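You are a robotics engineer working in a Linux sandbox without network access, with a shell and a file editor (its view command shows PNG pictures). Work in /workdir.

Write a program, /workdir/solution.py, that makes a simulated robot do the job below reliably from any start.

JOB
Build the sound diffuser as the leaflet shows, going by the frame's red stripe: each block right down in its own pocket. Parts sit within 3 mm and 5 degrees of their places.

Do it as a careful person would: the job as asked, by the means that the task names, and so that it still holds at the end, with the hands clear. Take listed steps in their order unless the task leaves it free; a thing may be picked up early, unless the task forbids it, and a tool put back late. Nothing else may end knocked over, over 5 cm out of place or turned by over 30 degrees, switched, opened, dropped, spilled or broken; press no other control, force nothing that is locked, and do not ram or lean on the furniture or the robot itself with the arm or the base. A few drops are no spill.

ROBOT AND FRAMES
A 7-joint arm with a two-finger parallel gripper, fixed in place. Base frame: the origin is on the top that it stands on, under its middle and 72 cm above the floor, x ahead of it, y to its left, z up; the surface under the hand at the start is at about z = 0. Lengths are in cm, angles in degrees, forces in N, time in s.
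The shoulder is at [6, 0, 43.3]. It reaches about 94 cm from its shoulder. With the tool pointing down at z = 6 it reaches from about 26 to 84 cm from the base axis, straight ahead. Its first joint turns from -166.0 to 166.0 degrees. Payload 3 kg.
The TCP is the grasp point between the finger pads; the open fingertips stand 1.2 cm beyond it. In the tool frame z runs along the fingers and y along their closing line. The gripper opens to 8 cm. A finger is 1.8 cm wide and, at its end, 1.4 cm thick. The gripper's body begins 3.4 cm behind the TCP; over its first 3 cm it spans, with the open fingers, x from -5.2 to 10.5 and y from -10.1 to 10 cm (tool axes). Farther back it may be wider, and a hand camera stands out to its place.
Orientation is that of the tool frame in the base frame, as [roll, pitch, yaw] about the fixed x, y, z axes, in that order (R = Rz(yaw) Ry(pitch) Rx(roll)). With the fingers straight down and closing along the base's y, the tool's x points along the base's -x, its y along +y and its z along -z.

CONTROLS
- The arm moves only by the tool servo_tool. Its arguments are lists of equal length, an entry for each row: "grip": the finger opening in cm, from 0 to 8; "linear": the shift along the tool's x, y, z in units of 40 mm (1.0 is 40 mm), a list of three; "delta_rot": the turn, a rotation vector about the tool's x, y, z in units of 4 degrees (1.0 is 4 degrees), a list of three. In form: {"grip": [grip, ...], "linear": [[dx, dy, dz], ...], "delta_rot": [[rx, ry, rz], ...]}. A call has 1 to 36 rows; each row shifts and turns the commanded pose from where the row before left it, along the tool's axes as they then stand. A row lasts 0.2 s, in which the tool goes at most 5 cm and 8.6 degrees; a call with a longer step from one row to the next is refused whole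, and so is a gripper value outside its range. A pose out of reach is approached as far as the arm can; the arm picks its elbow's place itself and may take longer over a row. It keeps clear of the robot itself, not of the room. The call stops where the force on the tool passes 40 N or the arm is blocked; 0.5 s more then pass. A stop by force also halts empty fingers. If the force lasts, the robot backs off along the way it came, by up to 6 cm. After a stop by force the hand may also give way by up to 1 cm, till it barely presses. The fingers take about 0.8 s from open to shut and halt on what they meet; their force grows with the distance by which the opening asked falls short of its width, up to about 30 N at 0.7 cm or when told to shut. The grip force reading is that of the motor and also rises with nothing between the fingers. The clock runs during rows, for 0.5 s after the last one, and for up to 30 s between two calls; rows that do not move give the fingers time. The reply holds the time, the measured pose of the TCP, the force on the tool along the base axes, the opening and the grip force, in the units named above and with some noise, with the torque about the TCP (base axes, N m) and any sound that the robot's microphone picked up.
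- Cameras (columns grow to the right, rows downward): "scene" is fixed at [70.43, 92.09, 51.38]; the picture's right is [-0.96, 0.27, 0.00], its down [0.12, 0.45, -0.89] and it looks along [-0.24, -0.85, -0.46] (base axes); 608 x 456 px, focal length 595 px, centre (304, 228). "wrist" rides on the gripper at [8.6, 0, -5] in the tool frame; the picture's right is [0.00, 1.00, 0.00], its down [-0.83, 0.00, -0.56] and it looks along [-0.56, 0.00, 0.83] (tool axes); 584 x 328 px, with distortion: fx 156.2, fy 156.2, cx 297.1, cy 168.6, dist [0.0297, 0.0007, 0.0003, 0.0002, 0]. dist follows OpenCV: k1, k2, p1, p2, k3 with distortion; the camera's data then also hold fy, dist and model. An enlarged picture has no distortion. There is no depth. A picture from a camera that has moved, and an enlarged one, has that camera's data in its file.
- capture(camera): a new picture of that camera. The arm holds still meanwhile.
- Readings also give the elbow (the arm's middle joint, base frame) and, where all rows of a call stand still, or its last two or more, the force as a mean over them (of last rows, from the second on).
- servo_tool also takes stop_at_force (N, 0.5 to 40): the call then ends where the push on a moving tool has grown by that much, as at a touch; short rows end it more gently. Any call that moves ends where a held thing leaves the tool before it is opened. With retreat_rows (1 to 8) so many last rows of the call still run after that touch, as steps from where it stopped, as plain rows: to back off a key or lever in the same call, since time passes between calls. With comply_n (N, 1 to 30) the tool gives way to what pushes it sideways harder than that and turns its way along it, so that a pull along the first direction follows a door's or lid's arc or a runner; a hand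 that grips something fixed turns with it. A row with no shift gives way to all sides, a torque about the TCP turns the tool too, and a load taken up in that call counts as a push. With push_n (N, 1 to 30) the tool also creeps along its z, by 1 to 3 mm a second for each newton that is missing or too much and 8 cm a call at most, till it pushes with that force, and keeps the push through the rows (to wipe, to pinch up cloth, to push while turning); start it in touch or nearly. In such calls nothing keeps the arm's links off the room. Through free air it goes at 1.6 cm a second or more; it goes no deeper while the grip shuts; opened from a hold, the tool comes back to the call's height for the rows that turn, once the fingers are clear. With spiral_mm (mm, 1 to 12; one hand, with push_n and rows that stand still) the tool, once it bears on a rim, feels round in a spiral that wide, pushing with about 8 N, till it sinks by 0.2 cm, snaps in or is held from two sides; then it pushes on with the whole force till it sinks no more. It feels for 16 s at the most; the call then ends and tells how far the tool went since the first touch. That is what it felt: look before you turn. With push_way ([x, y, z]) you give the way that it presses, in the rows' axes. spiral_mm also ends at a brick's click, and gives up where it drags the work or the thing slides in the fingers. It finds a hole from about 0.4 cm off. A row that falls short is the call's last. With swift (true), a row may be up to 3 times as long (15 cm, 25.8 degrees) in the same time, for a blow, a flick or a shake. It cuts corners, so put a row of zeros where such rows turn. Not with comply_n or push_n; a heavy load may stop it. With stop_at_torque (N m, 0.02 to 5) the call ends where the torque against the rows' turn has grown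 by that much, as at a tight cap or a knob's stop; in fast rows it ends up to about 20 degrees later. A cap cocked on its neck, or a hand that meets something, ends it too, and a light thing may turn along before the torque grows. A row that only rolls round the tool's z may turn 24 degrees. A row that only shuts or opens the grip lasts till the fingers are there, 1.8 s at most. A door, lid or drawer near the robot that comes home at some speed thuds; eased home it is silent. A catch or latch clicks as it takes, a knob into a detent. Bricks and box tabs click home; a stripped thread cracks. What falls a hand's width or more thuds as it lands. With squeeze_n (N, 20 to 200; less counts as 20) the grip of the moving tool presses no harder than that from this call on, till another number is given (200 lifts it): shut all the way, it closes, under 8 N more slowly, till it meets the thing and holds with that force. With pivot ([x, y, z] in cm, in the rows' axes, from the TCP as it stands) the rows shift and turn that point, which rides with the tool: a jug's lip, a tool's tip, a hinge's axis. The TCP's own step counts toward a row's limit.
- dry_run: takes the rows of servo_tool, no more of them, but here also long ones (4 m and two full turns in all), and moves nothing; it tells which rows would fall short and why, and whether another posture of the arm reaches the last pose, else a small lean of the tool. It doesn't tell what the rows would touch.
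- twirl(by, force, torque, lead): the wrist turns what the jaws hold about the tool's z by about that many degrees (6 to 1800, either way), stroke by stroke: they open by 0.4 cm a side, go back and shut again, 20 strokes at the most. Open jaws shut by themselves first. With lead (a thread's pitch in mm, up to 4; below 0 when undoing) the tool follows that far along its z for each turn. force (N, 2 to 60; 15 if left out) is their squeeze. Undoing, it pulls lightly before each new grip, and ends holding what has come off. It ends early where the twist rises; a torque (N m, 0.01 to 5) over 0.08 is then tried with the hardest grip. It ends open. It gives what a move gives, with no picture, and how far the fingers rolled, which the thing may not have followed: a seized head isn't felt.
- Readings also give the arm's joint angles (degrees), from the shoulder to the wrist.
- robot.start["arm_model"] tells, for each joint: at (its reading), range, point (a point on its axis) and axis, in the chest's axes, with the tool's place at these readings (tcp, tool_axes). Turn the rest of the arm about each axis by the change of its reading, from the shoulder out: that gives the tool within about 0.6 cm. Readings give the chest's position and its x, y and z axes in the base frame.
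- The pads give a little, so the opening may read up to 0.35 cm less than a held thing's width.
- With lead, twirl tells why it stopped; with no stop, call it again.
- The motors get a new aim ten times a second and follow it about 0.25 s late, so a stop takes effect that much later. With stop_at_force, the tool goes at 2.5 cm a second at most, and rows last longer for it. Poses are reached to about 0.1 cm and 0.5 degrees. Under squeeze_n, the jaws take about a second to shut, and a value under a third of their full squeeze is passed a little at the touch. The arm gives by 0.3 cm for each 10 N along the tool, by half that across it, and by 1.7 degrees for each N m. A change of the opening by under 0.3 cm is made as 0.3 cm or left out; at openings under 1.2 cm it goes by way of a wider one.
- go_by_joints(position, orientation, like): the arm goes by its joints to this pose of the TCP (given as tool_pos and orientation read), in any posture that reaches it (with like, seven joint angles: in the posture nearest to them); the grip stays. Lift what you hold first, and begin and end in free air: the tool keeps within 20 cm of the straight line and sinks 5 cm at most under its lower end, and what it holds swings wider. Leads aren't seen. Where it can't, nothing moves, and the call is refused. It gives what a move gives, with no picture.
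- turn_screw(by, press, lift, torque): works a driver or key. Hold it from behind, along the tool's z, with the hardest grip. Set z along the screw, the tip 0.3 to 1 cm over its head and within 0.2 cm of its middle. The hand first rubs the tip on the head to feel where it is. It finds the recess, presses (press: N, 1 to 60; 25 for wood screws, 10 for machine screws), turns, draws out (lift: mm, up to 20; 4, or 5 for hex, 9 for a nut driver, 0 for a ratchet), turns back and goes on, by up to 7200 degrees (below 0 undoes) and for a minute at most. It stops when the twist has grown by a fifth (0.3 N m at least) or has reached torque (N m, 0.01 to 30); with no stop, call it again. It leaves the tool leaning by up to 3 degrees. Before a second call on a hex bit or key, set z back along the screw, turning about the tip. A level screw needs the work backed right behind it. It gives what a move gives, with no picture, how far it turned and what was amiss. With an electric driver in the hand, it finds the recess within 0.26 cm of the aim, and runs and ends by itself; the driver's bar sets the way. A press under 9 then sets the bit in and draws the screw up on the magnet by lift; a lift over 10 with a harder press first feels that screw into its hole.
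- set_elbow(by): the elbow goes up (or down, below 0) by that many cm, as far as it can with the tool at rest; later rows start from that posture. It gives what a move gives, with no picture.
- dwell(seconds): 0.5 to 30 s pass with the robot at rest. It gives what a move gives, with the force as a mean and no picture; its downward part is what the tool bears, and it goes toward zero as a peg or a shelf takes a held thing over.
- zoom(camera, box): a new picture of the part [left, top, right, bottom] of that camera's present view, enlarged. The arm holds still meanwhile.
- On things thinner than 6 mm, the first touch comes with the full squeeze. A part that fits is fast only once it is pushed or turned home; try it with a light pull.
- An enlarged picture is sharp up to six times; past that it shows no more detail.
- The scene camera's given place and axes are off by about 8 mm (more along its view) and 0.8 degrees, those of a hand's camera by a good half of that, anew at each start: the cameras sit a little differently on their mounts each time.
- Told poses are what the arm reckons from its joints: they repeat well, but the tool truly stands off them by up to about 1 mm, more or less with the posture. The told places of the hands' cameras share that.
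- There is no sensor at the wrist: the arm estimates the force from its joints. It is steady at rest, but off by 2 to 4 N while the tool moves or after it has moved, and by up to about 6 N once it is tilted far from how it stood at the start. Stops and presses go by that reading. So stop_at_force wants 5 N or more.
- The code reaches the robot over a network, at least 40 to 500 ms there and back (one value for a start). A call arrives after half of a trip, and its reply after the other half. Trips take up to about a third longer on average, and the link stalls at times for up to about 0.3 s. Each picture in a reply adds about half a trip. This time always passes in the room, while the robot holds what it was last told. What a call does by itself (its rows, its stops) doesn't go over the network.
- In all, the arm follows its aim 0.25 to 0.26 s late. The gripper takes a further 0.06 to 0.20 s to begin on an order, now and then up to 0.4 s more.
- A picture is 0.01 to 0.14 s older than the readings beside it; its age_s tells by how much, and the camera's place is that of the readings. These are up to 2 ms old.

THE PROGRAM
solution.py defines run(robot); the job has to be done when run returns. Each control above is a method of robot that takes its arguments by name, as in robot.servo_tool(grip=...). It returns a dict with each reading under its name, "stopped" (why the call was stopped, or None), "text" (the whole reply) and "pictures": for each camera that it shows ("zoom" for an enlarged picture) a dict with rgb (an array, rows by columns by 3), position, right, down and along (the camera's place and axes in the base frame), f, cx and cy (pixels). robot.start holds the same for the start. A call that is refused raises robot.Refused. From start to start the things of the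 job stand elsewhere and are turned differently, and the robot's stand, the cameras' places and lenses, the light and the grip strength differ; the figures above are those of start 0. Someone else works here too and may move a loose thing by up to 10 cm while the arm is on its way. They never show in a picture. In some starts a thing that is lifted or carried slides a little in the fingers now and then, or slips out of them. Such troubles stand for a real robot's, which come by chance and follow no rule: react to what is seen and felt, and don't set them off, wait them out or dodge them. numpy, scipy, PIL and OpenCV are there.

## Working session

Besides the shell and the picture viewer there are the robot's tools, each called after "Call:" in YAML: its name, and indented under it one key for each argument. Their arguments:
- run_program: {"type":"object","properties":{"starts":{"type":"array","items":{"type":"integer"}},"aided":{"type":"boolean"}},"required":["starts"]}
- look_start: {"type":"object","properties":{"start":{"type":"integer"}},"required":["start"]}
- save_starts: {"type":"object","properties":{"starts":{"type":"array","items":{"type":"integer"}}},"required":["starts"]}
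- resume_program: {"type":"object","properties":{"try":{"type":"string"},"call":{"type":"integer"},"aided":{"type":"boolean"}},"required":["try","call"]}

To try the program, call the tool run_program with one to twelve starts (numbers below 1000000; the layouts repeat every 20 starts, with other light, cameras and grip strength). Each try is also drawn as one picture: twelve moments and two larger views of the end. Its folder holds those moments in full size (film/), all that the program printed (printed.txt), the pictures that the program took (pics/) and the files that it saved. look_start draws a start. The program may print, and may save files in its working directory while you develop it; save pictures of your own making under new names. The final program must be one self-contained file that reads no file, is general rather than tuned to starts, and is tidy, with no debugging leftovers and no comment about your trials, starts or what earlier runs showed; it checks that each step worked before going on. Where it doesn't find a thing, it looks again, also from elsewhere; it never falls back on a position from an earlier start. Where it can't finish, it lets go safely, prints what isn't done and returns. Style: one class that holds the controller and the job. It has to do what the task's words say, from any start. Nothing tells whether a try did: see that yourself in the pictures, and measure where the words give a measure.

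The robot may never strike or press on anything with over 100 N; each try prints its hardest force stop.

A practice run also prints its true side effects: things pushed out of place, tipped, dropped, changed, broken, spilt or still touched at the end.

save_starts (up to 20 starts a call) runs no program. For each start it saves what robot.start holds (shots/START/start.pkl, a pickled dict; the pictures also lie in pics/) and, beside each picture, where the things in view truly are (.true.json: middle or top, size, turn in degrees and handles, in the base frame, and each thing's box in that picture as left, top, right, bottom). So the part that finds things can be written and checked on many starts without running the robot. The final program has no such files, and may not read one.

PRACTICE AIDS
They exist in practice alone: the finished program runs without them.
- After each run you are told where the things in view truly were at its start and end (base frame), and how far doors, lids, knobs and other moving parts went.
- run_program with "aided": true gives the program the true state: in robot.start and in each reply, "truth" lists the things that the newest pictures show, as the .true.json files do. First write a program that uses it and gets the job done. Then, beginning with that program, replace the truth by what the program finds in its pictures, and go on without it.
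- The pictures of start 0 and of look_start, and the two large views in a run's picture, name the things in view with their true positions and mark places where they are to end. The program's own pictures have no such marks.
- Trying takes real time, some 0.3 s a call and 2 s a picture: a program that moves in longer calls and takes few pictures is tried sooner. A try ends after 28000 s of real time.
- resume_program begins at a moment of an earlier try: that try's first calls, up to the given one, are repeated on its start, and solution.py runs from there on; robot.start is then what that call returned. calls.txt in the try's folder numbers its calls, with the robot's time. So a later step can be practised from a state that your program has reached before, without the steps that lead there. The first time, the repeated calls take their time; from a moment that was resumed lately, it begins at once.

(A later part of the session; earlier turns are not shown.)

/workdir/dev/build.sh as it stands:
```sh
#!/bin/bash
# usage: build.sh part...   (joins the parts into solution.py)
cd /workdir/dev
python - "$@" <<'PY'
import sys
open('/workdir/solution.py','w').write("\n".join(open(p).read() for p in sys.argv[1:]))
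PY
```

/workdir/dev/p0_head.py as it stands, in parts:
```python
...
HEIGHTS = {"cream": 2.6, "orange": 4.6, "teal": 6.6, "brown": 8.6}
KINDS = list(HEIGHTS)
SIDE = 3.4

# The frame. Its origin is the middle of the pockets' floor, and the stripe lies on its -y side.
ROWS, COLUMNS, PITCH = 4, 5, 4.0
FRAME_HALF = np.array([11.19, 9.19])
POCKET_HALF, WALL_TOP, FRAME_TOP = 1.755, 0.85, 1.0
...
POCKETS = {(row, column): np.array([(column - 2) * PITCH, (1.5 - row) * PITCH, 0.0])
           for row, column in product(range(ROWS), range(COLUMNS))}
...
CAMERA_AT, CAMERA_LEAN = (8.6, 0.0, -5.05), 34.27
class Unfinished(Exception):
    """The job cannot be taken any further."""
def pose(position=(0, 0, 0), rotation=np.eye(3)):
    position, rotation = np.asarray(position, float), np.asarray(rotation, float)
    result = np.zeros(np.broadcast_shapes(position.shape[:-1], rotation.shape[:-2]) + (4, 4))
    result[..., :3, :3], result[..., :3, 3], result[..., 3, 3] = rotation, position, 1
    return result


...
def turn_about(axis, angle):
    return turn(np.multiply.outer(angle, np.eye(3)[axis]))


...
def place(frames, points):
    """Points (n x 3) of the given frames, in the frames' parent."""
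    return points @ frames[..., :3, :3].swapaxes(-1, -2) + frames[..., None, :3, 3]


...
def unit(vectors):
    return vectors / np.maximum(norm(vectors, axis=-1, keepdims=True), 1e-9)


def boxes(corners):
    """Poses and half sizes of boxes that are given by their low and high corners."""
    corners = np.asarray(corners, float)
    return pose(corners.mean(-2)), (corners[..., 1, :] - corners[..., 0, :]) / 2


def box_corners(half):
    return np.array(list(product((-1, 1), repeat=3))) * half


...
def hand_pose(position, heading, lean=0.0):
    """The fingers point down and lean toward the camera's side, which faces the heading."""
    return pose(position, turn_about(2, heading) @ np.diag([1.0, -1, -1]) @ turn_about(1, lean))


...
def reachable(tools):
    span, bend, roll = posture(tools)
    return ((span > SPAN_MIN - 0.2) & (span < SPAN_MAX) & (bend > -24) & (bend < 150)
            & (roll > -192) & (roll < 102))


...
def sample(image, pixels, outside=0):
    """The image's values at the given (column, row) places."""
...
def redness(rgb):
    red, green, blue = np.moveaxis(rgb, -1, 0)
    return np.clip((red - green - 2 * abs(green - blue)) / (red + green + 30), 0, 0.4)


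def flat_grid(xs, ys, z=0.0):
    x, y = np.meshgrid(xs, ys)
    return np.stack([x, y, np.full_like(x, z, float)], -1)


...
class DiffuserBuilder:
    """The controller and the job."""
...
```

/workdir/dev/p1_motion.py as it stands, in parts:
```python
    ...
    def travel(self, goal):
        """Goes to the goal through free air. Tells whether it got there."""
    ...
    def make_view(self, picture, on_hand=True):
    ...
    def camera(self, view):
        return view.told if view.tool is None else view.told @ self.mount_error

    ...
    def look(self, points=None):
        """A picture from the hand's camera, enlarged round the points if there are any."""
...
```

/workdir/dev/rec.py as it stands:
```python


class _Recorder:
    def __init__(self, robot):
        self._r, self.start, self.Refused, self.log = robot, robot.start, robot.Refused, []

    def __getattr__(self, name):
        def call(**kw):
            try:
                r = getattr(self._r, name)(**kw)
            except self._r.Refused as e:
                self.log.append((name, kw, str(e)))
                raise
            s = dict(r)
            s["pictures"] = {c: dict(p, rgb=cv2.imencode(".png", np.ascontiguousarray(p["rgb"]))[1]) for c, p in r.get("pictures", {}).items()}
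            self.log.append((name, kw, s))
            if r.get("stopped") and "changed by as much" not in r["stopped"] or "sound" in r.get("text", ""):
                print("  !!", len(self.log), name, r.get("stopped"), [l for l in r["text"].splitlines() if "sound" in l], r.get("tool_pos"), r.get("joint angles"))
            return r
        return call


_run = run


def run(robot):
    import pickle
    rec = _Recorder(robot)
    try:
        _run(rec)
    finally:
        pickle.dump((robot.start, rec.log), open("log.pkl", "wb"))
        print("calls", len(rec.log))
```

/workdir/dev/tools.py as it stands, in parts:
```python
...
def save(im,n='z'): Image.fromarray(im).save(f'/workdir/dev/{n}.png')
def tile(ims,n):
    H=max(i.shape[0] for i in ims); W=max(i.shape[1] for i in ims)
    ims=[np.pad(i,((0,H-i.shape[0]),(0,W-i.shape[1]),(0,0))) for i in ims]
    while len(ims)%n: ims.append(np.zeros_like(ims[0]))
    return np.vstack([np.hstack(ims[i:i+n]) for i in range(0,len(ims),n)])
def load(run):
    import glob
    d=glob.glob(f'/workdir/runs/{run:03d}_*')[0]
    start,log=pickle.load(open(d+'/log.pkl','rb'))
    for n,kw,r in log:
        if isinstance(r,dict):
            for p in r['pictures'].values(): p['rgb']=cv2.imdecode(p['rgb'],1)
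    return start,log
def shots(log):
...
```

Call:
run_program:
  starts: [3,18,9,8,15,7]

```text
start 3: the program ran to its end; ended at 83 s after 35 calls; force stops 0; side effects: none; picture: runs/007_start3/film.png
truly, at the start (base frame, cm): teal diffuser block middle [79.3, 22.5, 4.5], turned -140.0 degrees; cream diffuser block middle [44.3, -3.0, 2.5], turned -133.0 degrees; brown diffuser block middle [69.7, 32.1, 5.5], turned -137.0 degrees; orange diffuser block middle [79.3, 32.1, 3.5], turned -130.0 degrees; teal diffuser block middle [69.7, 41.7, 4.5], turned -134.0 degrees; orange diffuser block middle [34.6, -3.0, 3.5], turned -138.0 degrees; brown diffuser block middle [39.6, -10.9, 5.5], turned 94.0 degrees; teal diffuser block middle [44.3, 6.6, 4.5], turned -135.0 degrees; cream diffuser block middle [34.6, 6.6, 2.5], turned -139.0 degrees; brown diffuser block middle [74.5, 46.5, 5.5], turned -132.0 degrees; cream diffuser block middle [74.5, 36.9, 2.5], turned -136.0 degrees; teal diffuser block middle [49.1, 1.8, 4.5], turned -140.0 degrees; cream diffuser block middle [39.5, 11.5, 2.5], turned -133.0 degrees; orange diffuser block middle [29.8, 1.8, 3.5], turned -137.0 degrees; cream diffuser block middle [74.5, 27.3, 2.5], turned -130.0 degrees; orange diffuser block middle [64.9, 36.9, 3.5], turned -134.0 degrees
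truly, at the end (base frame, cm): teal diffuser block middle [79.3, 22.5, 4.5], turned -140.0 degrees; cream diffuser block middle [44.3, -3.0, 2.5], turned -133.0 degrees; brown diffuser block middle [69.7, 32.1, 5.5], turned -137.0 degrees; orange diffuser block middle [79.3, 32.1, 3.5], turned -130.0 degrees; teal diffuser block middle [69.7, 41.7, 4.5], turned -134.0 degrees; orange diffuser block middle [34.6, -3.0, 3.5], turned -138.0 degrees; brown diffuser block middle [39.6, -10.9, 5.5], turned 94.0 degrees; teal diffuser block middle [44.3, 6.6, 4.5], turned -135.0 degrees; cream diffuser block middle [34.6, 6.6, 2.5], turned -139.0 degrees; brown diffuser block middle [74.5, 46.5, 5.5], turned -132.0 degrees; cream diffuser block middle [74.5, 36.9, 2.5], turned -136.0 degrees; teal diffuser block middle [49.1, 1.8, 4.5], turned -140.0 degrees; cream diffuser block middle [39.5, 11.5, 2.5], turned -133.0 degrees; orange diffuser block middle [29.8, 1.8, 3.5], turned -137.0 degrees; cream diffuser block middle [74.5, 27.3, 2.5], turned -130.0 degrees; orange diffuser block middle [64.9, 36.9, 3.5], turned -134.0 degrees
frame [57.18 18.72  2.65] 0.98
True
True
calibrated [56.943 19.51   2.109] -135.08 0.94 6 [ 0.21 -0.31  0.02] [0.63 0.46 0.35]
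white [221.59766 212.26562 208.88477]
(27, 3, 3) True [48.59, 5.85, 26.06] [-179.8, 0.2, -59.8] [-25.5, -2.5, 33.6, 150.6, 3.1, 31.4, -114.7]
(27, 3, 3) True [39.92, -6.04, 26.07] [-179.9, -0.3, -90.2] [-32.7, -17.2, 26.2, 165.7, 14.3, 30.5, -109.7]
(27, 3, 3) True [36.1, 9.1, 26.04] [-179.9, -0.1, -149.9] [-22.8, -28.7, 49.3, 169.0, 37.3, 36.8, -38.7]
(0, -23, 0) True [45.08, 30.25, 23.17] [179.9, 0.0, -120.1] [-20.7, 20.3, 56.0, 137.3, -30.0, 34.8, -1.0]
(0, -23, 0) True [31.97, 43.25, 23.17] [179.9, 0.0, -120.1] [0.4, 22.9, 56.4, 135.1, -32.9, 36.4, 22.1]
(-27, 3, 3) True [72.59, 40.77, 26.07] [-179.9, 0.2, -149.7] [13.0, 60.7, 34.5, 56.6, -31.7, 70.5, 12.9]
(-27, 3, 3) True [73.86, 30.91, 26.03] [-179.9, 0.0, -60.1] [-6.1, 57.4, 47.5, 72.5, -42.2, 67.5, -76.5]
(-27, 3, 3) True [71.87, 49.45, 23.47] [-179.9, -19.9, -0.4] [15.0, 67.2, 44.4, 59.1, -63.1, 58.5, -115.8]
calls 35

start 18: the program ran to its end; ended at 87 s after 35 calls; force stops 0; side effects: none; picture: runs/007_start18/film.png
truly, at the start (base frame, cm): teal diffuser block middle [79.3, 22.5, 4.5], turned -140.0 degrees; cream diffuser block middle [44.3, -3.0, 2.5], turned -133.0 degrees; brown diffuser block middle [69.7, 32.1, 5.5], turned -137.0 degrees; orange diffuser block middle [79.3, 32.1, 3.5], turned -130.0 degrees; teal diffuser block middle [70.1, 42.9, 4.5], turned 91.0 degrees; orange diffuser block middle [34.6, -3.0, 3.5], turned -138.0 degrees; brown diffuser block middle [33.5, -23.0, 2.2], turned 145.0 degrees; teal diffuser block middle [44.3, 6.6, 4.5], turned -135.0 degrees; cream diffuser block middle [34.6, 6.6, 2.5], turned -139.0 degrees; brown diffuser block middle [74.5, 46.5, 5.5], turned -132.0 degrees; cream diffuser block middle [74.5, 36.9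, 2.5], turned -136.0 degrees; teal diffuser block middle [51.6, -0.3, 4.5], turned -61.0 degrees; cream diffuser block middle [39.5, 11.5, 2.5], turned -133.0 degrees; orange diffuser block middle [29.8, 1.8, 3.5], turned -137.0 degrees; cream diffuser block middle [74.5, 27.3, 2.5], turned -130.0 degrees; orange diffuser block middle [64.9, 36.9, 3.5], turned -134.0 degrees
truly, at the end (base frame, cm): teal diffuser block middle [79.3, 22.5, 4.5], turned -140.0 degrees; cream diffuser block middle [44.3, -3.0, 2.5], turned -133.0 degrees; brown diffuser block middle [69.7, 32.1, 5.5], turned -137.0 degrees; orange diffuser block middle [79.3, 32.1, 3.5], turned -130.0 degrees; teal diffuser block middle [70.1, 42.9, 4.5], turned 91.0 degrees; brown diffuser block middle [33.5, -23.0, 2.2], turned 145.0 degrees; teal diffuser block middle [44.3, 6.6, 4.5], turned -135.0 degrees; brown diffuser block middle [74.5, 46.5, 5.5], turned -132.0 degrees; cream diffuser block middle [74.5, 36.9, 2.5], turned -136.0 degrees; teal diffuser block middle [51.6, -0.3, 4.5], turned -61.0 degrees; cream diffuser block middle [39.5, 11.5, 2.5], turned -133.0 degrees; cream diffuser block middle [74.5, 27.3, 2.5], turned -130.0 degrees; orange diffuser block middle [64.9, 36.9, 3.5], turned -134.0 degrees; brown diffuser block middle [79.3, 41.7, 5.5], turned -138.0 degrees; orange diffuser block middle [39.5, 1.8, 3.5], turned -131.0 degrees; teal diffuser block middle [84.1, 36.9, 4.5], turned -135.0 degrees
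frame [56.74 20.    1.42] 0.98
True
True
calibrated [56.86  19.456  2.097] -134.74 0.88 6 [-0.43  0.01 -0.51] [-0.43 -0.14  0.24]
white [186.63867 172.24219 172.84082]
(27, 3, 3) True [48.63, 5.59, 26.06] [-179.9, 0.0, -59.8] [-87.2, 39.7, 90.3, 146.2, -56.1, 50.3, -73.7]
(27, 3, 3) True [39.97, -6.18, 26.01] [-179.8, 0.0, -90.1] [-125.3, 43.5, 104.3, 161.0, -59.4, 50.7, -59.1]
(27, 3, 3) True [36.19, 8.92, 25.98] [179.9, -0.3, -150.2] [-118.3, 31.7, 124.0, 168.2, -43.0, 39.7, 16.1]
(0, -23, 0) True [44.78, 30.06, 23.11] [-179.9, 0.1, -119.9] [-84.2, -19.4, 124.6, 138.1, 29.1, 34.0, -42.9]
(0, -23, 0) True [31.84, 43.17, 22.95] [-179.8, 0.1, -119.9] [-67.2, -20.5, 128.5, 135.7, 28.6, 34.5, -21.1]
(-27, 3, 3) True [72.49, 40.74, 26.06] [179.9, 0.0, -150.1] [-125.6, -64.0, 135.4, 56.3, 41.2, 73.2, -13.1]
(-27, 3, 3) True [73.66, 30.95, 26.03] [179.9, -0.1, -60.0] [-128.3, -54.1, 139.3, 73.3, 35.5, 65.2, -111.8]
(-27, 3, 3) True [71.72, 49.5, 23.38] [-179.8, -20.1, -0.1] [-119.3, -63.9, 143.6, 62.9, 25.2, 45.8, -148.8]
calls 35

start 9: the program ran to its end; ended at 83 s after 35 calls; force stops 0; side effects: none; picture: runs/007_start9/film.png
truly, at the start (base frame, cm): teal diffuser block middle [75.8, 18.9, 4.5], turned -140.0 degrees; cream diffuser block middle [40.7, -6.5, 2.5], turned -133.0 degrees; brown diffuser block middle [66.2, 28.6, 5.5], turned -137.0 degrees; orange diffuser block middle [75.8, 28.6, 3.5], turned -130.0 degrees; teal diffuser block middle [66.2, 38.2, 4.5], turned -134.0 degrees; orange diffuser block middle [31.1, -6.5, 3.5], turned -138.0 degrees; brown diffuser block middle [34.9, -13.6, 5.5], turned 112.0 degrees; teal diffuser block middle [40.7, 3.1, 4.5], turned -135.0 degrees; cream diffuser block middle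 [31.1, 3.1, 2.5], turned -139.0 degrees; brown diffuser block middle [71.0, 43.0, 5.5], turned -132.0 degrees; cream diffuser block middle [71.0, 33.4, 2.5], turned -136.0 degrees; teal diffuser block middle [45.5, -1.7, 4.5], turned -140.0 degrees; cream diffuser block middle [35.9, 7.9, 2.5], turned -133.0 degrees; orange diffuser block middle [26.3, -1.7, 3.5], turned -137.0 degrees; cream diffuser block middle [71.0, 23.8, 2.5], turned -130.0 degrees; orange diffuser block middle [61.4, 33.4, 3.5], turned -134.0 degrees
truly, at the end (base frame, cm): teal diffuser block middle [75.8, 18.9, 4.5], turned -140.0 degrees; cream diffuser block middle [40.7, -6.5, 2.5], turned -133.0 degrees; brown diffuser block middle [66.2, 28.6, 5.5], turned -137.0 degrees; orange diffuser block middle [75.8, 28.6, 3.5], turned -130.0 degrees; teal diffuser block middle [66.2, 38.2, 4.5], turned -134.0 degrees; brown diffuser block middle [34.9, -13.6, 5.5], turned 112.0 degrees; teal diffuser block middle [40.7, 3.1, 4.5], turned -135.0 degrees; brown diffuser block middle [71.0, 43.0, 5.5], turned -132.0 degrees; cream diffuser block middle [71.0, 33.4, 2.5], turned -136.0 degrees; teal diffuser block middle [45.5, -1.7, 4.5], turned -140.0 degrees; cream diffuser block middle [35.9, 7.9, 2.5], turned -133.0 degrees; cream diffuser block middle [71.0, 23.8, 2.5], turned -130.0 degrees; orange diffuser block middle [61.4, 33.4, 3.5], turned -134.0 degrees; brown diffuser block middle [75.8, 38.2, 5.5], turned -138.0 degrees; teal diffuser block middle [80.6, 33.4, 4.5], turned -135.0 degrees; diffuser frame middle [53.4, 15.9, 2.2], turned -135.0 degrees
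frame [53.71 15.66  0.94] 0.98
True
True
calibrated [53.328 15.819  2.12 ] -135.05 0.92 6 [-0.04  0.16 -1.13] [-0.23 -0.14  0.07]
white [200.69629 185.71094 174.64795]
(27, 3, 3) True [42.82, -8.02, 26.07] [-179.9, 0.2, -90.3] [-43.9, -12.1, 34.3, 159.9, 13.8, 30.8, -111.8]
(27, 3, 3) True [44.36, 6.66, 23.5] [179.9, -20.1, -59.8] [-59.2, -15.0, 76.3, 161.1, -16.0, 18.7, -87.9]
(27, 3, 3) True [37.34, -1.11, 25.98] [179.9, 0.0, -150.0] [-40.1, -28.1, 47.5, 169.3, 36.2, 36.2, -56.7]
(0, -23, 0) True [41.38, 26.56, 23.1] [179.8, 0.1, -119.9] [-71.3, -13.0, 111.8, 147.7, 25.4, 29.8, -41.4]
(0, -23, 0) True [24.03, 38.41, 20.37] [180.0, -20.3, -90.2] [-53.3, -23.9, 122.9, 138.1, 16.7, 49.4, -34.6]
(-27, 3, 3) True [67.64, 33.8, 26.08] [-179.7, 0.1, -120.0] [-114.9, -49.3, 132.4, 87.4, 39.7, 60.9, -52.2]
(-27, 3, 3) True [76.72, 29.02, 26.07] [179.7, 0.1, -60.0] [-132.5, -59.8, 136.7, 63.9, 39.1, 70.2, -113.5]
(-27, 3, 3) True [68.23, 45.74, 23.44] [-179.9, -20.2, 0.0] [-111.1, -55.3, 139.7, 83.0, 29.5, 37.5, -154.5]
calls 35

start 8: the program ran to its end; ended at 70 s after 35 calls; force stops 0; side effects: none; picture: runs/007_start8/film.png
truly, at the start (base frame, cm): teal diffuser block middle [79.3, 22.5, 4.5], turned -140.0 degrees; cream diffuser block middle [44.3, -3.0, 2.5], turned -133.0 degrees; brown diffuser block middle [69.7, 32.1, 5.5], turned -137.0 degrees; orange diffuser block middle [79.3, 32.1, 3.5], turned -130.0 degrees; teal diffuser block middle [69.7, 41.7, 4.5], turned -134.0 degrees; orange diffuser block middle [34.6, -3.0, 3.5], turned -138.0 degrees; brown diffuser block middle [37.6, -12.0, 5.5], turned 122.0 degrees; teal diffuser block middle [44.3, 6.6, 4.5], turned -135.0 degrees; cream diffuser block middle [34.6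, 6.6, 2.5], turned -139.0 degrees; brown diffuser block middle [74.5, 46.5, 5.5], turned -132.0 degrees; cream diffuser block middle [74.5, 36.9, 2.5], turned -136.0 degrees; teal diffuser block middle [49.1, 1.8, 4.5], turned -140.0 degrees; cream diffuser block middle [39.5, 11.5, 2.5], turned -133.0 degrees; orange diffuser block middle [29.8, 1.8, 3.5], turned -137.0 degrees; cream diffuser block middle [74.5, 27.3, 2.5], turned -130.0 degrees; orange diffuser block middle [64.9, 36.9, 3.5], turned -134.0 degrees
truly, at the end (base frame, cm): teal diffuser block middle [79.3, 22.5, 4.5], turned -140.0 degrees; cream diffuser block middle [44.3, -3.0, 2.5], turned -133.0 degrees; brown diffuser block middle [69.7, 32.1, 5.5], turned -137.0 degrees; orange diffuser block middle [79.3, 32.1, 3.5], turned -130.0 degrees; teal diffuser block middle [69.7, 41.7, 4.5], turned -134.0 degrees; orange diffuser block middle [34.6, -3.0, 3.5], turned -138.0 degrees; brown diffuser block middle [37.6, -12.0, 5.5], turned 122.0 degrees; teal diffuser block middle [44.3, 6.6, 4.5], turned -135.0 degrees; cream diffuser block middle [34.6, 6.6, 2.5], turned -139.0 degrees; brown diffuser block middle [74.5, 46.5, 5.5], turned -132.0 degrees; cream diffuser block middle [74.5, 36.9, 2.5], turned -136.0 degrees; teal diffuser block middle [49.1, 1.8, 4.5], turned -140.0 degrees; cream diffuser block middle [39.5, 11.5, 2.5], turned -133.0 degrees; orange diffuser block middle [29.8, 1.8, 3.5], turned -137.0 degrees; cream diffuser block middle [74.5, 27.3, 2.5], turned -130.0 degrees; orange diffuser block middle [64.9, 36.9, 3.5], turned -134.0 degrees
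frame [57.02 19.13  0.84] 0.85
True
True
calibrated [56.874 19.541  2.071] -135.16 0.88 6 [ 0.54  0.41 -1.  ] [-0.24 -0.17  0.12]
white [174.39893 167.57812 164.08447]
(27, 3, 3) True [48.66, 5.78, 25.97] [180.0, -0.2, -59.9] [-87.1, 31.7, 90.3, 147.0, -48.7, 44.6, -77.9]
(27, 3, 3) True [37.57, -5.35, 26.08] [179.9, 0.2, -120.1] [-136.2, 37.5, 114.6, 166.3, -51.5, 44.7, -34.2]
(27, 3, 3) True [38.86, 12.71, 23.36] [179.9, -20.1, -150.0] [-101.1, 1.6, 123.0, 151.0, -5.2, 49.9, -3.8]
(0, -23, 0) True [33.72, 36.83, 22.96] [-179.9, -0.1, -120.1] [-87.4, -8.9, 142.0, 144.9, 11.1, 28.7, -14.7]
(0, -23, 0) True [51.47, 32.04, 22.96] [-179.9, -0.1, -120.1] [-106.5, -24.3, 142.1, 125.1, 24.1, 37.8, -41.2]
(-27, 3, 3) True [71.15, 37.51, 26.06] [180.0, 0.2, -120.0] [-124.9, -54.8, 141.1, 70.7, 34.4, 65.7, -45.5]
(-27, 3, 3) True [77.18, 29.47, 26.06] [179.7, 0.1, -29.9] [-134.5, -60.3, 139.2, 61.2, 36.9, 70.5, -142.0]
(-27, 3, 3) True [71.86, 49.51, 23.37] [-179.9, -20.1, -0.1] [-116.7, -66.4, 137.8, 61.8, 32.0, 47.6, -151.3]
calls 35

start 15: the program ran to its end; ended at 75 s after 35 calls; force stops 0; side effects: none; picture: runs/007_start15/film.png
truly, at the start (base frame, cm): teal diffuser block middle [75.8, 18.9, 4.5], turned -140.0 degrees; cream diffuser block middle [40.7, -6.5, 2.5], turned -133.0 degrees; brown diffuser block middle [66.2, 27.4, 5.5], turned 81.0 degrees; orange diffuser block middle [75.8, 28.6, 3.5], turned -130.0 degrees; teal diffuser block middle [66.2, 38.2, 4.5], turned -134.0 degrees; orange diffuser block middle [31.1, -6.5, 3.5], turned -138.0 degrees; brown diffuser block middle [36.1, -16.3, 5.5], turned -135.0 degrees; teal diffuser block middle [40.7, 3.1, 4.5], turned -135.0 degrees; cream diffuser block middle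 [31.1, 3.1, 2.5], turned -139.0 degrees; brown diffuser block middle [71.0, 43.0, 5.5], turned -132.0 degrees; cream diffuser block middle [71.0, 33.4, 2.5], turned -136.0 degrees; teal diffuser block middle [45.5, -1.7, 4.5], turned -140.0 degrees; cream diffuser block middle [35.9, 7.9, 2.5], turned -133.0 degrees; orange diffuser block middle [26.3, -1.7, 3.5], turned -137.0 degrees; cream diffuser block middle [71.0, 23.8, 2.5], turned -130.0 degrees; orange diffuser block middle [61.4, 33.4, 3.5], turned -134.0 degrees
truly, at the end (base frame, cm): teal diffuser block middle [75.8, 18.9, 4.5], turned -140.0 degrees; cream diffuser block middle [40.7, -6.5, 2.5], turned -133.0 degrees; brown diffuser block middle [66.2, 27.4, 5.5], turned 81.0 degrees; orange diffuser block middle [75.8, 28.6, 3.5], turned -130.0 degrees; teal diffuser block middle [66.2, 38.2, 4.5], turned -134.0 degrees; orange diffuser block middle [31.1, -6.5, 3.5], turned -138.0 degrees; brown diffuser block middle [36.1, -16.3, 5.5], turned -135.0 degrees; teal diffuser block middle [40.7, 3.1, 4.5], turned -135.0 degrees; cream diffuser block middle [31.1, 3.1, 2.5], turned -139.0 degrees; brown diffuser block middle [71.0, 43.0, 5.5], turned -132.0 degrees; cream diffuser block middle [71.0, 33.4, 2.5], turned -136.0 degrees; teal diffuser block middle [45.5, -1.7, 4.5], turned -140.0 degrees; cream diffuser block middle [35.9, 7.9, 2.5], turned -133.0 degrees; orange diffuser block middle [26.3, -1.7, 3.5], turned -137.0 degrees; cream diffuser block middle [71.0, 23.8, 2.5], turned -130.0 degrees; orange diffuser block middle [61.4, 33.4, 3.5], turned -134.0 degrees
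frame [53.73 15.67  1.68] 0.98
True
True
calibrated [53.403 15.977  2.153] -134.93 0.94 6 [-0.31  0.15 -0.69] [0.29 0.54 0.24]
white [232.27441 224.91309 215.10938]
(27, 3, 3) True [42.92, -7.93, 26.15] [179.7, -0.2, -90.0] [-40.6, -11.7, 30.8, 159.7, 11.1, 31.1, -109.9]
(27, 3, 3) True [44.57, 6.81, 23.5] [-179.7, -20.1, -60.1] [-55.6, -10.6, 70.2, 160.0, -27.9, 20.1, -79.2]
(27, 3, 3) True [33.97, 3.48, 23.48] [180.0, -19.9, -119.9] [-35.8, -24.7, 57.9, 168.2, 10.9, 41.1, -52.6]
(0, -23, 0) True [30.67, 29.6, 23.15] [-179.9, 0.0, -90.0] [-15.5, -9.0, 69.8, 158.5, 19.5, 25.9, -53.6]
(0, -23, 0) True [50.11, 38.5, 20.34] [179.8, -20.0, -89.9] [8.1, 40.8, 41.6, 104.8, -43.6, 67.1, -18.2]
(-27, 3, 3) True [67.63, 33.91, 26.13] [180.0, 0.0, -120.2] [-2.4, 45.8, 40.2, 87.6, -32.8, 58.8, -13.3]
(-27, 3, 3) True [73.61, 37.28, 26.11] [179.8, 0.2, -30.0] [2.9, 63.7, 48.5, 59.8, -44.5, 73.3, -104.6]
(-27, 3, 3) True [62.63, 41.08, 23.39] [-179.8, -20.4, 30.3] [-12.2, 52.1, 54.5, 102.6, -70.5, 38.9, -132.3]
calls 35

start 7: the program ran to its end; ended at 74 s after 35 calls; force stops 0; side effects: none; picture: runs/007_start7/film.png
truly, at the start (base frame, cm): teal diffuser block middle [79.3, 22.5, 4.5], turned -140.0 degrees; cream diffuser block middle [44.3, -3.0, 2.5], turned -133.0 degrees; brown diffuser block middle [69.7, 32.1, 5.5], turned -137.0 degrees; orange diffuser block middle [79.3, 32.1, 3.5], turned -130.0 degrees; teal diffuser block middle [69.5, 43.1, 4.5], turned 66.0 degrees; orange diffuser block middle [34.6, -3.0, 3.5], turned -138.0 degrees; brown diffuser block middle [38.0, -14.0, 5.5], turned 86.0 degrees; teal diffuser block middle [44.3, 6.6, 4.5], turned -135.0 degrees; cream diffuser block middle [34.6, 6.6, 2.5], turned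 -139.0 degrees; brown diffuser block middle [74.5, 46.5, 5.5], turned -132.0 degrees; cream diffuser block middle [74.5, 36.9, 2.5], turned -136.0 degrees; teal diffuser block middle [49.1, 1.8, 4.5], turned -140.0 degrees; cream diffuser block middle [39.5, 11.5, 2.5], turned -133.0 degrees; orange diffuser block middle [29.8, 1.8, 3.5], turned -137.0 degrees; cream diffuser block middle [74.5, 27.3, 2.5], turned -130.0 degrees; orange diffuser block middle [64.9, 36.9, 3.5], turned -134.0 degrees
truly, at the end (base frame, cm): teal diffuser block middle [79.3, 22.5, 4.5], turned -140.0 degrees; cream diffuser block middle [44.3, -3.0, 2.5], turned -133.0 degrees; brown diffuser block middle [69.7, 32.1, 5.5], turned -137.0 degrees; orange diffuser block middle [79.3, 32.1, 3.5], turned -130.0 degrees; teal diffuser block middle [69.5, 43.1, 4.5], turned 66.0 degrees; orange diffuser block middle [34.6, -3.0, 3.5], turned -138.0 degrees; brown diffuser block middle [38.0, -14.0, 5.5], turned 86.0 degrees; teal diffuser block middle [44.3, 6.6, 4.5], turned -135.0 degrees; cream diffuser block middle [34.6, 6.6, 2.5], turned -139.0 degrees; brown diffuser block middle [74.5, 46.5, 5.5], turned -132.0 degrees; cream diffuser block middle [74.5, 36.9, 2.5], turned -136.0 degrees; teal diffuser block middle [49.1, 1.8, 4.5], turned -140.0 degrees; cream diffuser block middle [39.5, 11.5, 2.5], turned -133.0 degrees; orange diffuser block middle [29.8, 1.8, 3.5], turned -137.0 degrees; cream diffuser block middle [74.5, 27.3, 2.5], turned -130.0 degrees; orange diffuser block middle [64.9, 36.9, 3.5], turned -134.0 degrees
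frame [56.78 19.09  1.6 ] 0.89
True
True
calibrated [56.891 19.535  2.1  ] -134.88 0.88 6 [ 0.18  0.15 -0.33] [-0.38  0.28  0.28]
white [178.71777 173.6372  170.52197]
(27, 3, 3) True [48.65, 5.74, 26.06] [-180.0, -0.1, -60.1] [-91.7, 13.4, 96.2, 149.6, -24.3, 34.2, -94.7]
(27, 3, 3) True [39.98, -6.13, 26.06] [180.0, 0.0, -90.2] [-136.1, 28.3, 117.0, 163.1, -42.4, 38.8, -70.4]
(27, 3, 3) True [36.12, 9.1, 26.11] [179.9, 0.0, -149.7] [-126.8, 27.5, 134.6, 169.4, -34.1, 35.7, 9.7]
(0, -23, 0) True [44.97, 30.21, 23.05] [179.8, -0.1, -120.5] [-96.8, -15.4, 136.5, 138.2, 20.3, 32.3, -36.2]
(0, -23, 0) True [32.42, 47.62, 20.46] [-179.9, -19.7, -119.8] [-82.5, -35.8, 140.5, 111.0, 24.4, 63.3, -15.8]
(-27, 3, 3) True [72.52, 40.93, 26.01] [-179.9, -0.1, -149.8] [-126.7, -63.7, 137.5, 55.5, 39.2, 73.0, -12.4]
(-27, 3, 3) True [73.77, 31.05, 26.02] [-180.0, 0.2, -60.3] [-129.6, -53.6, 141.2, 72.9, 34.1, 64.9, -110.9]
(-27, 3, 3) True [71.64, 49.47, 23.37] [179.9, -20.0, 0.1] [-119.1, -64.0, 143.2, 62.8, 25.4, 46.1, -148.9]
calls 35
```

```bash
cd /workdir/dev; sed -i "s|def load(run):|def load(run,start='*'):|; s|{run:03d}_\*|{run:03d}_start{start}|" tools.py; python - <<'EOF'
import tools
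for s in (8,15):
  st,log=tools.load(7,s)
  for n,kw,r in log[:24]:
    if n=='servo_tool': print(len(kw['grip']),r['time_s'],r['tool_pos'],r['orientation'],r['joint angles'],r['elbow'])
ims=[]
for s in (3,18,9,8,15,7):
  st,log=tools.load(7,s); S=tools.shots(log); ims+=[S[2][1]['rgb'],S[3][1]['rgb'],S[5][1]['rgb']]
tools.save(tools.tile(ims[:12],3))
EOF
```

```text
10 6.0 [49.42, 6.8, 32.95] [-180.0, 0.0, 180.0] [11.6, -9.8, -2.7, 146.3, -0.7, 43.5, 9.4] [8.71, 0.21, 75.81]
17 14.2 [56.25, 7.19, 29.93] [180.0, 24.9, 135.0] [1.7, 1.6, 8.4, 141.5, -44.9, 29.7, 93.3] [15.02, 1.5, 74.69]
12 17.6 [69.01, 19.89, 29.89] [180.0, 24.9, 135.0] [10.2, 25.1, 12.2, 107.5, -41.3, 44.9, 94.9] [26.12, 5.39, 68.51]
16 21.8 [57.72, 23.12, 16.31] [-179.9, 22.3, 135.4] [17.7, 29.2, 8.2, 123.0, -53.9, 31.3, 116.9] [27.11, 8.0, 66.91]
12 25.2 [66.8, 18.08, 17.95] [179.7, -21.9, 136.1] [-16.8, 46.9, 33.9, 96.7, -7.5, 55.3, 59.7] [33.9, -3.61, 59.89]
20 30.0 [65.88, 20.16, 13.62] [179.9, -25.2, -139.7] [-5.0, 58.9, 35.4, 80.0, -38.0, 78.5, 0.0] [36.8, 2.11, 53.92]
17 34.2 [53.64, 19.17, 23.7] [-179.9, 18.1, -139.6] [-37.2, 19.9, 51.2, 143.3, -39.0, 10.2, 7.3] [22.3, -4.31, 71.28]
24 39.8 [51.95, 16.69, 14.8] [179.9, 0.1, -54.2] [-41.7, 42.8, 55.3, 132.8, -63.7, 38.5, -63.2] [29.1, -11.49, 63.3]
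15 43.8 [48.66, 5.78, 25.97] [180.0, -0.2, -59.9] [-87.1, 31.7, 90.3, 147.0, -48.7, 44.6, -77.9] [15.1, -16.08, 70.19]
15 47.5 [37.57, -5.35, 26.08] [179.9, 0.2, -120.1] [-136.2, 37.5, 114.6, 166.3, -51.5, 44.7, -34.2] [-0.68, -16.81, 70.52]
14 51.2 [38.86, 12.71, 23.36] [179.9, -20.1, -150.0] [-101.1, 1.6, 123.0, 151.0, -5.2, 49.9, -3.8] [13.48, 2.19, 75.0]
19 8.1 [52.06, 26.27, 32.93] [-180.0, -0.2, 150.1] [42.5, 4.7, -12.9, 129.0, 1.7, 46.5, 58.3] [15.11, 5.81, 74.1]
15 15.7 [52.91, 3.67, 30.8] [179.9, 25.1, 134.9] [30.2, -5.8, -24.3, 148.5, -49.0, 29.2, 92.7] [11.4, -0.8, 75.5]
13 19.3 [65.76, 16.47, 30.76] [179.9, 25.1, 134.9] [34.4, 17.8, -16.2, 118.5, -30.3, 37.0, 87.7] [21.51, 7.8, 71.0]
17 23.8 [54.03, 19.48, 17.27] [-179.7, 22.2, 133.6] [39.8, 22.9, -16.0, 134.2, -42.6, 22.4, 111.3] [22.5, 10.8, 69.3]
12 27.1 [63.32, 14.35, 18.76] [180.0, -22.1, 133.1] [-3.4, 34.5, 14.1, 107.8, 13.1, 51.9, 46.8] [30.61, 0.5, 64.81]
20 32.0 [62.69, 16.48, 14.39] [179.8, -24.7, -141.8] [4.0, 45.3, 16.9, 94.9, -21.6, 66.9, -6.6] [33.8, 4.29, 59.89]
17 36.2 [50.56, 15.46, 24.68] [179.9, 17.9, -141.8] [-16.4, 5.0, 37.3, 152.7, 21.6, 6.8, -39.0] [16.3, 2.21, 74.2]
24 41.9 [49.05, 13.41, 15.57] [-179.9, -0.1, -57.0] [-16.2, 21.2, 28.0, 144.3, -31.2, 19.2, -83.1] [24.6, -1.4, 70.11]
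19 46.7 [42.92, -7.93, 26.15] [179.7, -0.2, -90.0] [-40.6, -11.7, 30.8, 159.7, 11.1, 31.1, -109.9] [9.2, 2.79, 75.7]
14 50.4 [44.57, 6.81, 23.5] [-179.7, -20.1, -60.1] [-55.6, -10.6, 70.2, 160.0, -27.9, 20.1, -79.2] [10.69, 6.88, 74.9]
15 54.2 [33.97, 3.48, 23.48] [180.0, -19.9, -119.9] [-35.8, -24.7, 57.9, 168.2, 10.9, 41.1, -52.6] [2.6, 11.1, 73.78]
```

View /workdir/dev/z.png

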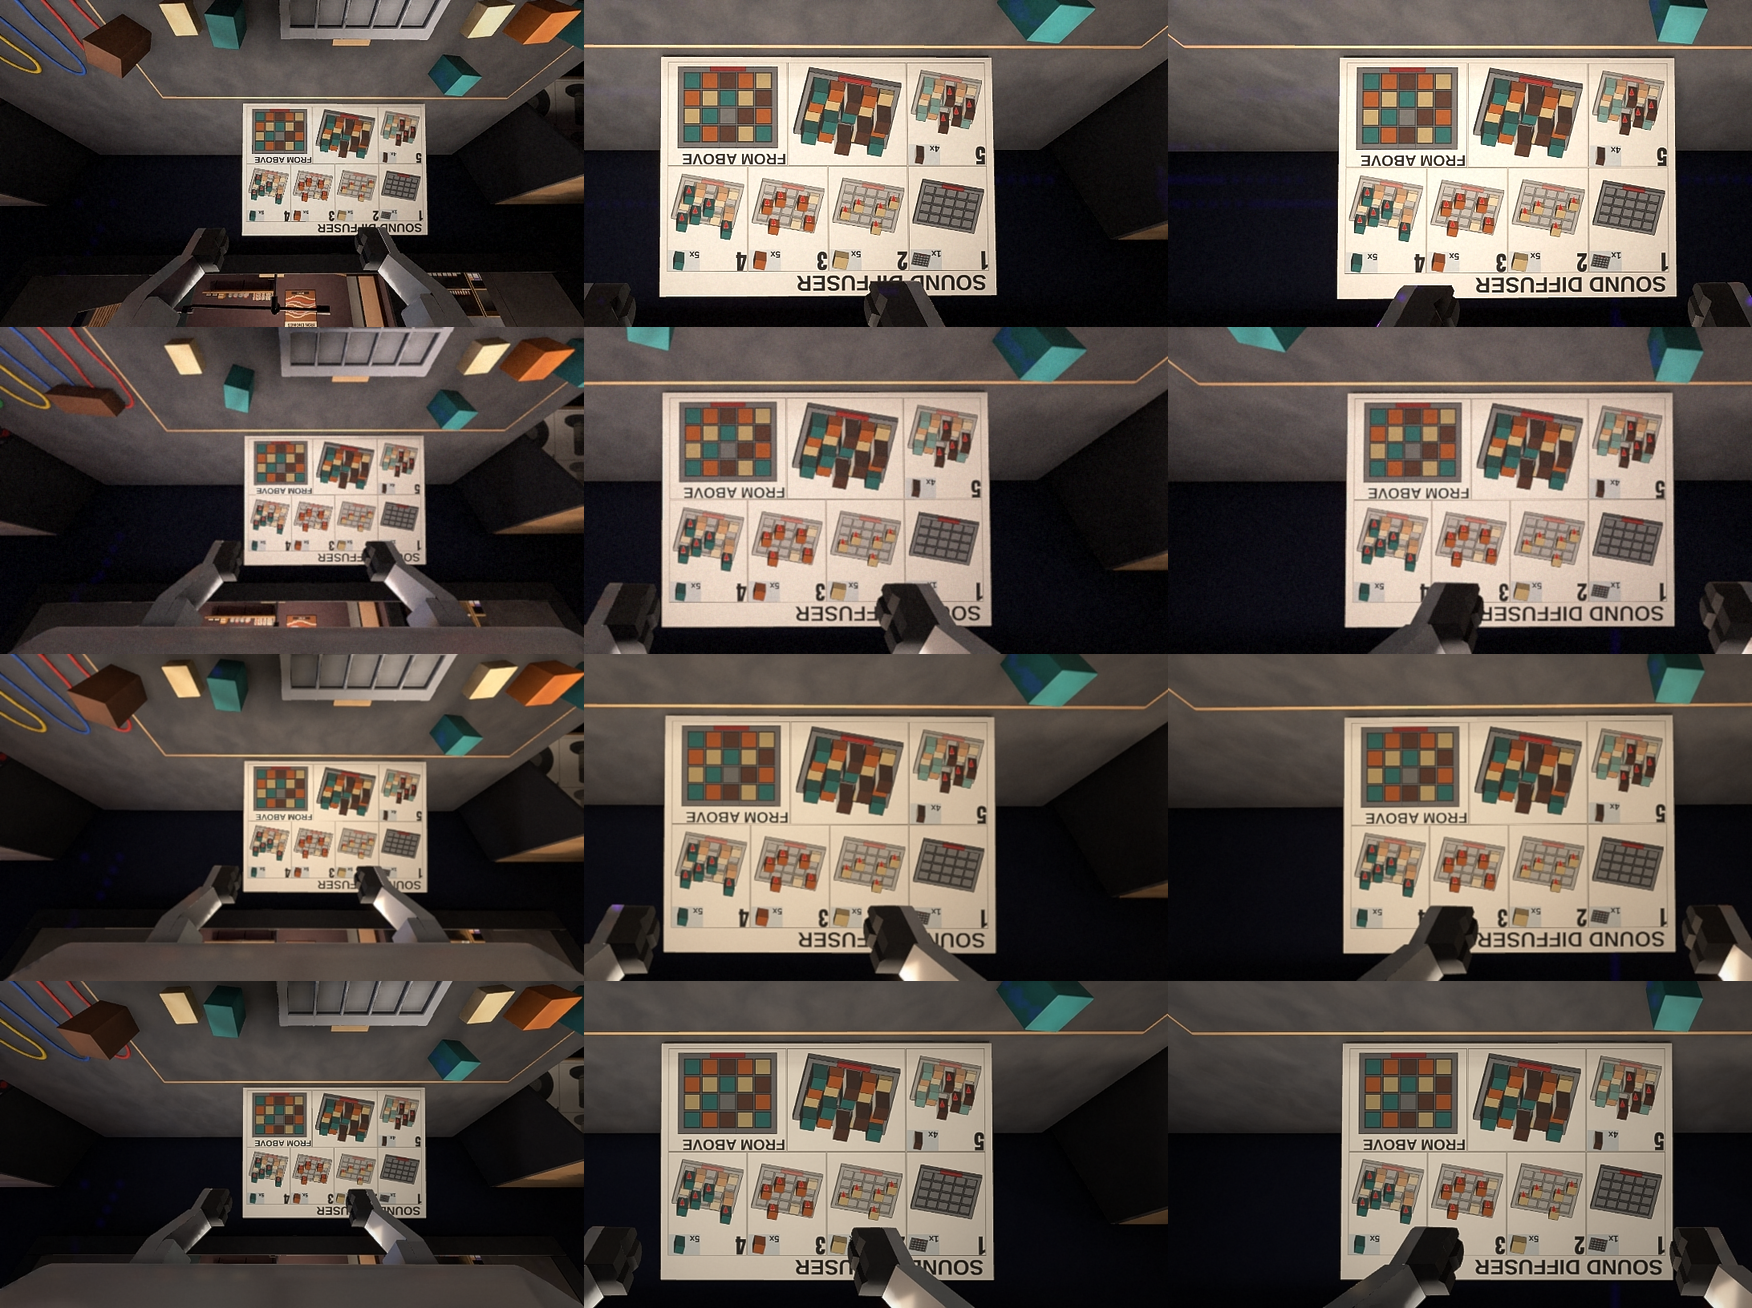

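```bash
cd /workdir/dev; cat > p3_leaflet.py <<'EOF'
    # ------------------------------------------------------------------ the leaflet

    @staticmethod
    def read_panel(rgb, corners, paper):
        """Reads a drawing as the frame from above. Gives how badly that fits, and the plan."""
        outline = np.float32([(-1, -1), (1, -1), (1, 1), (-1, 1)] * FRAME_HALF)
        to_picture = cv2.getPerspectiveTransform(outline, np.float32(corners))

        def colours(points):
            flat = np.float32(points[..., :2].reshape(1, -1, 2))
            return sample(rgb, cv2.perspectiveTransform(flat, to_picture)[0]) / paper

        stripe = flat_grid(np.linspace(-2.5, 2.5, 9), [-8.6])
        if np.median(redness(200 * colours(stripe)) - redness(200 * colours(-stripe))) < 0.08:
            return np.inf, None
        plan, misfit = {}, 0.0
        for pocket, centre in POCKETS.items():
            patch = colours(centre + flat_grid(*[np.linspace(-1, 1, 5)] * 2))
            distance = {kind: np.percentile(norm(tint(patch) - tint(np.array(ink)), axis=1), 80)
                        for kind, ink in INKS.items()}
            kind = min(distance, key=distance.get)
            misfit = max(misfit, distance[kind])
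            if kind in HEIGHTS:
                plan[pocket] = kind
        return misfit, plan

    def find_plan(self, view):
        """The plan in a view of the leaflet, with the corners of its drawing and the sheet's outline."""
        level = cv2.GaussianBlur(view.rgb.min(-1), (0, 0), 0.6)
        best = None
        for share in (0.6, 0.7, 0.8):
            bright = np.uint8(level > share * np.percentile(level, 95))
            closed = cv2.morphologyEx(bright, cv2.MORPH_CLOSE, np.ones((5, 5)))
            sheet = cv2.convexHull(max(outlines(closed), key=cv2.contourArea))
            inside = cv2.fillConvexPoly(np.zeros_like(bright), sheet, 1)
            paper = np.median(view.rgb[inside & bright > 0], axis=0)
            drawn = cv2.morphologyEx(cv2.erode(inside, np.ones((5, 5))) & ~bright, cv2.MORPH_OPEN, np.ones((3, 3)))
            for outline in outlines(drawn):
                if cv2.contourArea(outline) < 900:
                    continue
                corners = cv2.approxPolyDP(outline, 0.04 * cv2.arcLength(outline, True), True)[:, 0]
                if len(corners) != 4:
                    continue
                corners = sharpened(corners, outline[:, 0])
                for first in range(4):
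                    turned = np.roll(corners, first, axis=0)
                    misfit, plan = self.read_panel(view.rgb, turned, paper)
                    if misfit < (best.misfit if best else 0.45):
                        best = SimpleNamespace(misfit=misfit, plan=plan, corners=turned, sheet=sheet[:, 0], view=view)
        return best

    def leaflet_box(self, first, second):
        """The room that the leaflet takes up, from two sightings of its plan."""
        eyes = [self.camera(seen.view)[:3, 3] for seen in (first, second)]
        corners = []
        for rays in zip(self.rays(first.view, first.corners), self.rays(second.view, second.corners)):
            depth = np.linalg.lstsq(np.column_stack([rays[0], -rays[1]]), eyes[1] - eyes[0], rcond=None)[0]
            corners.append(eyes[0] + depth[0] * rays[0])
        right = unit((corners[1] + corners[2] - corners[0] - corners[3]) * (1, 1, 0))
        front = unit(np.cross(right, corners[2] + corners[3] - corners[0] - corners[1]))
        sheet = pose(np.mean(corners, axis=0), np.column_stack([right, np.cross(front, right), front]))
        points = []
        for eye, seen in zip(eyes, (first, second)):
            rays = self.rays(seen.view, seen.sheet)
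            points += list(eye + rays * ((sheet[:3, 3] - eye) @ front / (rays @ front))[:, None])
        local = place(inv(sheet), np.array(points))
        box, half = boxes((local.min(0) - (0.5, 0.5, 8), local.max(0) + (0.5, 1.5, 0.5)))
        return sheet @ box, half

    def read_leaflet(self):
        """Looks for the leaflet all round the frame, until two views give the same plan."""
        for lean, side in product((-25.0, -10.0), (0, 90, -90, 180)):
            station = self.frame @ pose(rotation=turn_about(2, side))
            heading = np.degrees(np.arctan2(-station[1, 1], -station[0, 1]))
            sightings = []
            for aside in (9, -9, 0):
                eye = place(station, np.array([[aside, -2.0, 30.0]]))[0]
                tool = hand_pose(eye, heading, lean) @ pose(-np.array(CAMERA_AT))
                if not reachable(tool) or not self.travel(tool):
                    continue
                seen = self.find_plan(self.look(place(station, box_corners((25, 8, 14)) + (0, 28, 12))))
                if seen is None:
                    continue
                for earlier in sightings:
                    if earlier.plan == seen.plan:
                        self.plan, self.leaflet = seen.plan, self.leaflet_box(earlier, seen)
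                        return
                sightings.append(seen)
        raise Unfinished("the leaflet could not be read")
EOF
python - <<'EOF'
s=open('p0_head.py').read()
s=s.replace('''def flat_grid(''','''def tint(colours):
    """Colours as fractions of white, in terms that shade changes little: two hues and a brightness."""
    red, green, blue = np.moveaxis(np.log(np.maximum(colours, 0) + 0.04), -1, 0)
    return np.stack([red - green, green - blue, 0.2 * (red + green + blue)], -1)


def outlines(mask):
    return cv2.findContours(mask, cv2.RETR_EXTERNAL, cv2.CHAIN_APPROX_NONE)[0]


def sharpened(corners, outline):
    """The corners of a quadrangle, anticlockwise in the picture, from lines fitted to its sides."""
    if cv2.contourArea(corners, oriented=True) > 0:
        corners = corners[::-1]
    sides = []
    for start, end in zip(corners, np.roll(corners, -1, axis=0)):
        along, across = ((outline - start) @ np.array([end - start, (end - start)[::-1] * (1, -1)]).T).T
        length = norm(end - start) ** 2
        near = outline[(abs(along / length - 0.5) < 0.45) & (abs(across / length) < 0.15)]
        dx, dy, x, y = cv2.fitLine(np.float32([start, end, *near]), cv2.DIST_HUBER, 0, 0.01, 0.01)[:, 0]
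        sides.append((dy, -dx, dx * y - dy * x))
    points = np.cross(np.roll(sides, 1, axis=0), sides)
    return points[:, :2] / np.where(points[:, 2:] == 0, 1e-9, points[:, 2:])


def flat_grid(''')
s=s.replace('''SIDE = 3.4
''','''SIDE = 3.4
# How the leaflet prints them and an empty pocket, as fractions of its paper's colour.
INKS = {"cream": (0.85, 0.78, 0.55), "orange": (0.85, 0.42, 0.2), "teal": (0.22, 0.5, 0.48),
        "brown": (0.42, 0.24, 0.17), "empty": (0.55, 0.55, 0.55)}
''')
open('p0_head.py','w').write(s)
EOF
./build.sh p0_head.py p1_motion.py p2_frame.py p3_leaflet.py t_collect.py rec.py
cat > test_leaf.py <<'EOF'
import sys; sys.path.insert(0,'..')
from solution import *
import tools
TRUE="TCBOT OB.TC BCTCO COBOT".split()
for s in (3,18,9,8,15,7):
    st,log=tools.load(7,s); S=tools.shots(log); j=DiffuserBuilder(SimpleNamespace(start=st)); seen=[]
    for k in (3,5,2,4):
        j.reading=S[k][2]; v=j.make_view(S[k][1]); b=j.find_plan(v)
        if b is None: print(s,k,None); continue
        seen.append(b)
        txt=["".join(b.plan.get((r,c),'.')[0].upper() for c in range(5)) for r in range(4)]
        print(s,k,round(float(b.misfit),2),txt==TRUE,end=' ')
        if k==3:
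            H=cv2.getPerspectiveTransform(np.float32([(-1, -1), (1, -1), (1, 1), (-1, 1)] * FRAME_HALF),np.float32(b.corners))
            lv=v.rgb.min(-1); paper=np.median(v.rgb[lv>.7*np.percentile(lv,95)],0)
            for kind in 'COTB.':
                pts=np.float32([[POCKETS[r,c][:2] for r in range(4) for c in range(5) if TRUE[r][c]==kind]])
                print(kind,(np.median(sample(cv2.blur(v.rgb,(5,5)),cv2.perspectiveTransform(pts,H)[0]),0)/paper).round(2),end='')
        print()
    if len(seen)>1:
        box,half=j.leaflet_box(*seen[:2]); print(box[:3,3].round(1),box[:3,2].round(2),half.round(1))
EOF
python test_leaf.py
```

```text
3 3 0.28 True C [0.84 0.74 0.55]O [0.77 0.42 0.24]T [0.26 0.51 0.5 ]B [0.43 0.3  0.26]. [0.53 0.53 0.54]
3 5 0.26 False 
3 2 0.35 False 
3 4 0.33 False 
[ 1320.  -1663.1  -237.5] [ 0.17 -0.03  0.98] [1872.4 2372.5    4.3]
18 3 0.22 False C [0.49 0.49 0.51]O [0.5  0.49 0.5 ]T [0.51 0.51 0.53]B [0.5  0.49 0.51]. [0.5  0.5  0.52]
18 5 0.21 False 
18 2 0.34 False 
18 4 0.34 False 
[80.6 -2.9 11.8] [-0.56  0.65  0.51] [22.  16.4  4.3]
9 3 0.24 False C [0.49 0.5  0.52]O [0.5  0.49 0.51]T [0.5  0.51 0.52]B [0.49 0.48 0.5 ]. [0.49 0.5  0.52]
9 5 0.21 False 
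9 2 0.34 False 
9 4 0.35 False 
[77.  -7.  11.4] [-0.55  0.66  0.52] [22.  16.4  4.3]
8 3 0.26 False C [0.48 0.49 0.51]O [0.47 0.48 0.5 ]T [0.49 0.49 0.51]B [0.48 0.48 0.49]. [0.49 0.5  0.52]
8 5 0.27 False 
8 2 0.33 False 
8 4 0.34 False 
[80.  -3.6 11.2] [-0.55  0.66  0.51] [21.9 16.3  4.3]
15 3 0.24 False C [0.55 0.52 0.52]O [0.54 0.51 0.51]T [0.54 0.52 0.52]B [0.54 0.51 0.5 ]. [0.56 0.53 0.53]
15 5 0.24 True 
15 2 0.34 True 
15 4 0.32 True 
[63.4  7.4 22.3] [-0.31  0.65  0.7 ] [15.7  8.6  4.3]
7 3 0.27 False C [0.48 0.49 0.51]O [0.48 0.49 0.51]T [0.48 0.49 0.51]B [0.48 0.48 0.5 ]. [0.49 0.5  0.52]
7 5 0.26 False 
7 2 0.32 False 
7 4 0.34 False 
[79.8 -3.2 11.7] [-0.55  0.66  0.51] [21.9 16.6  4.3]
```

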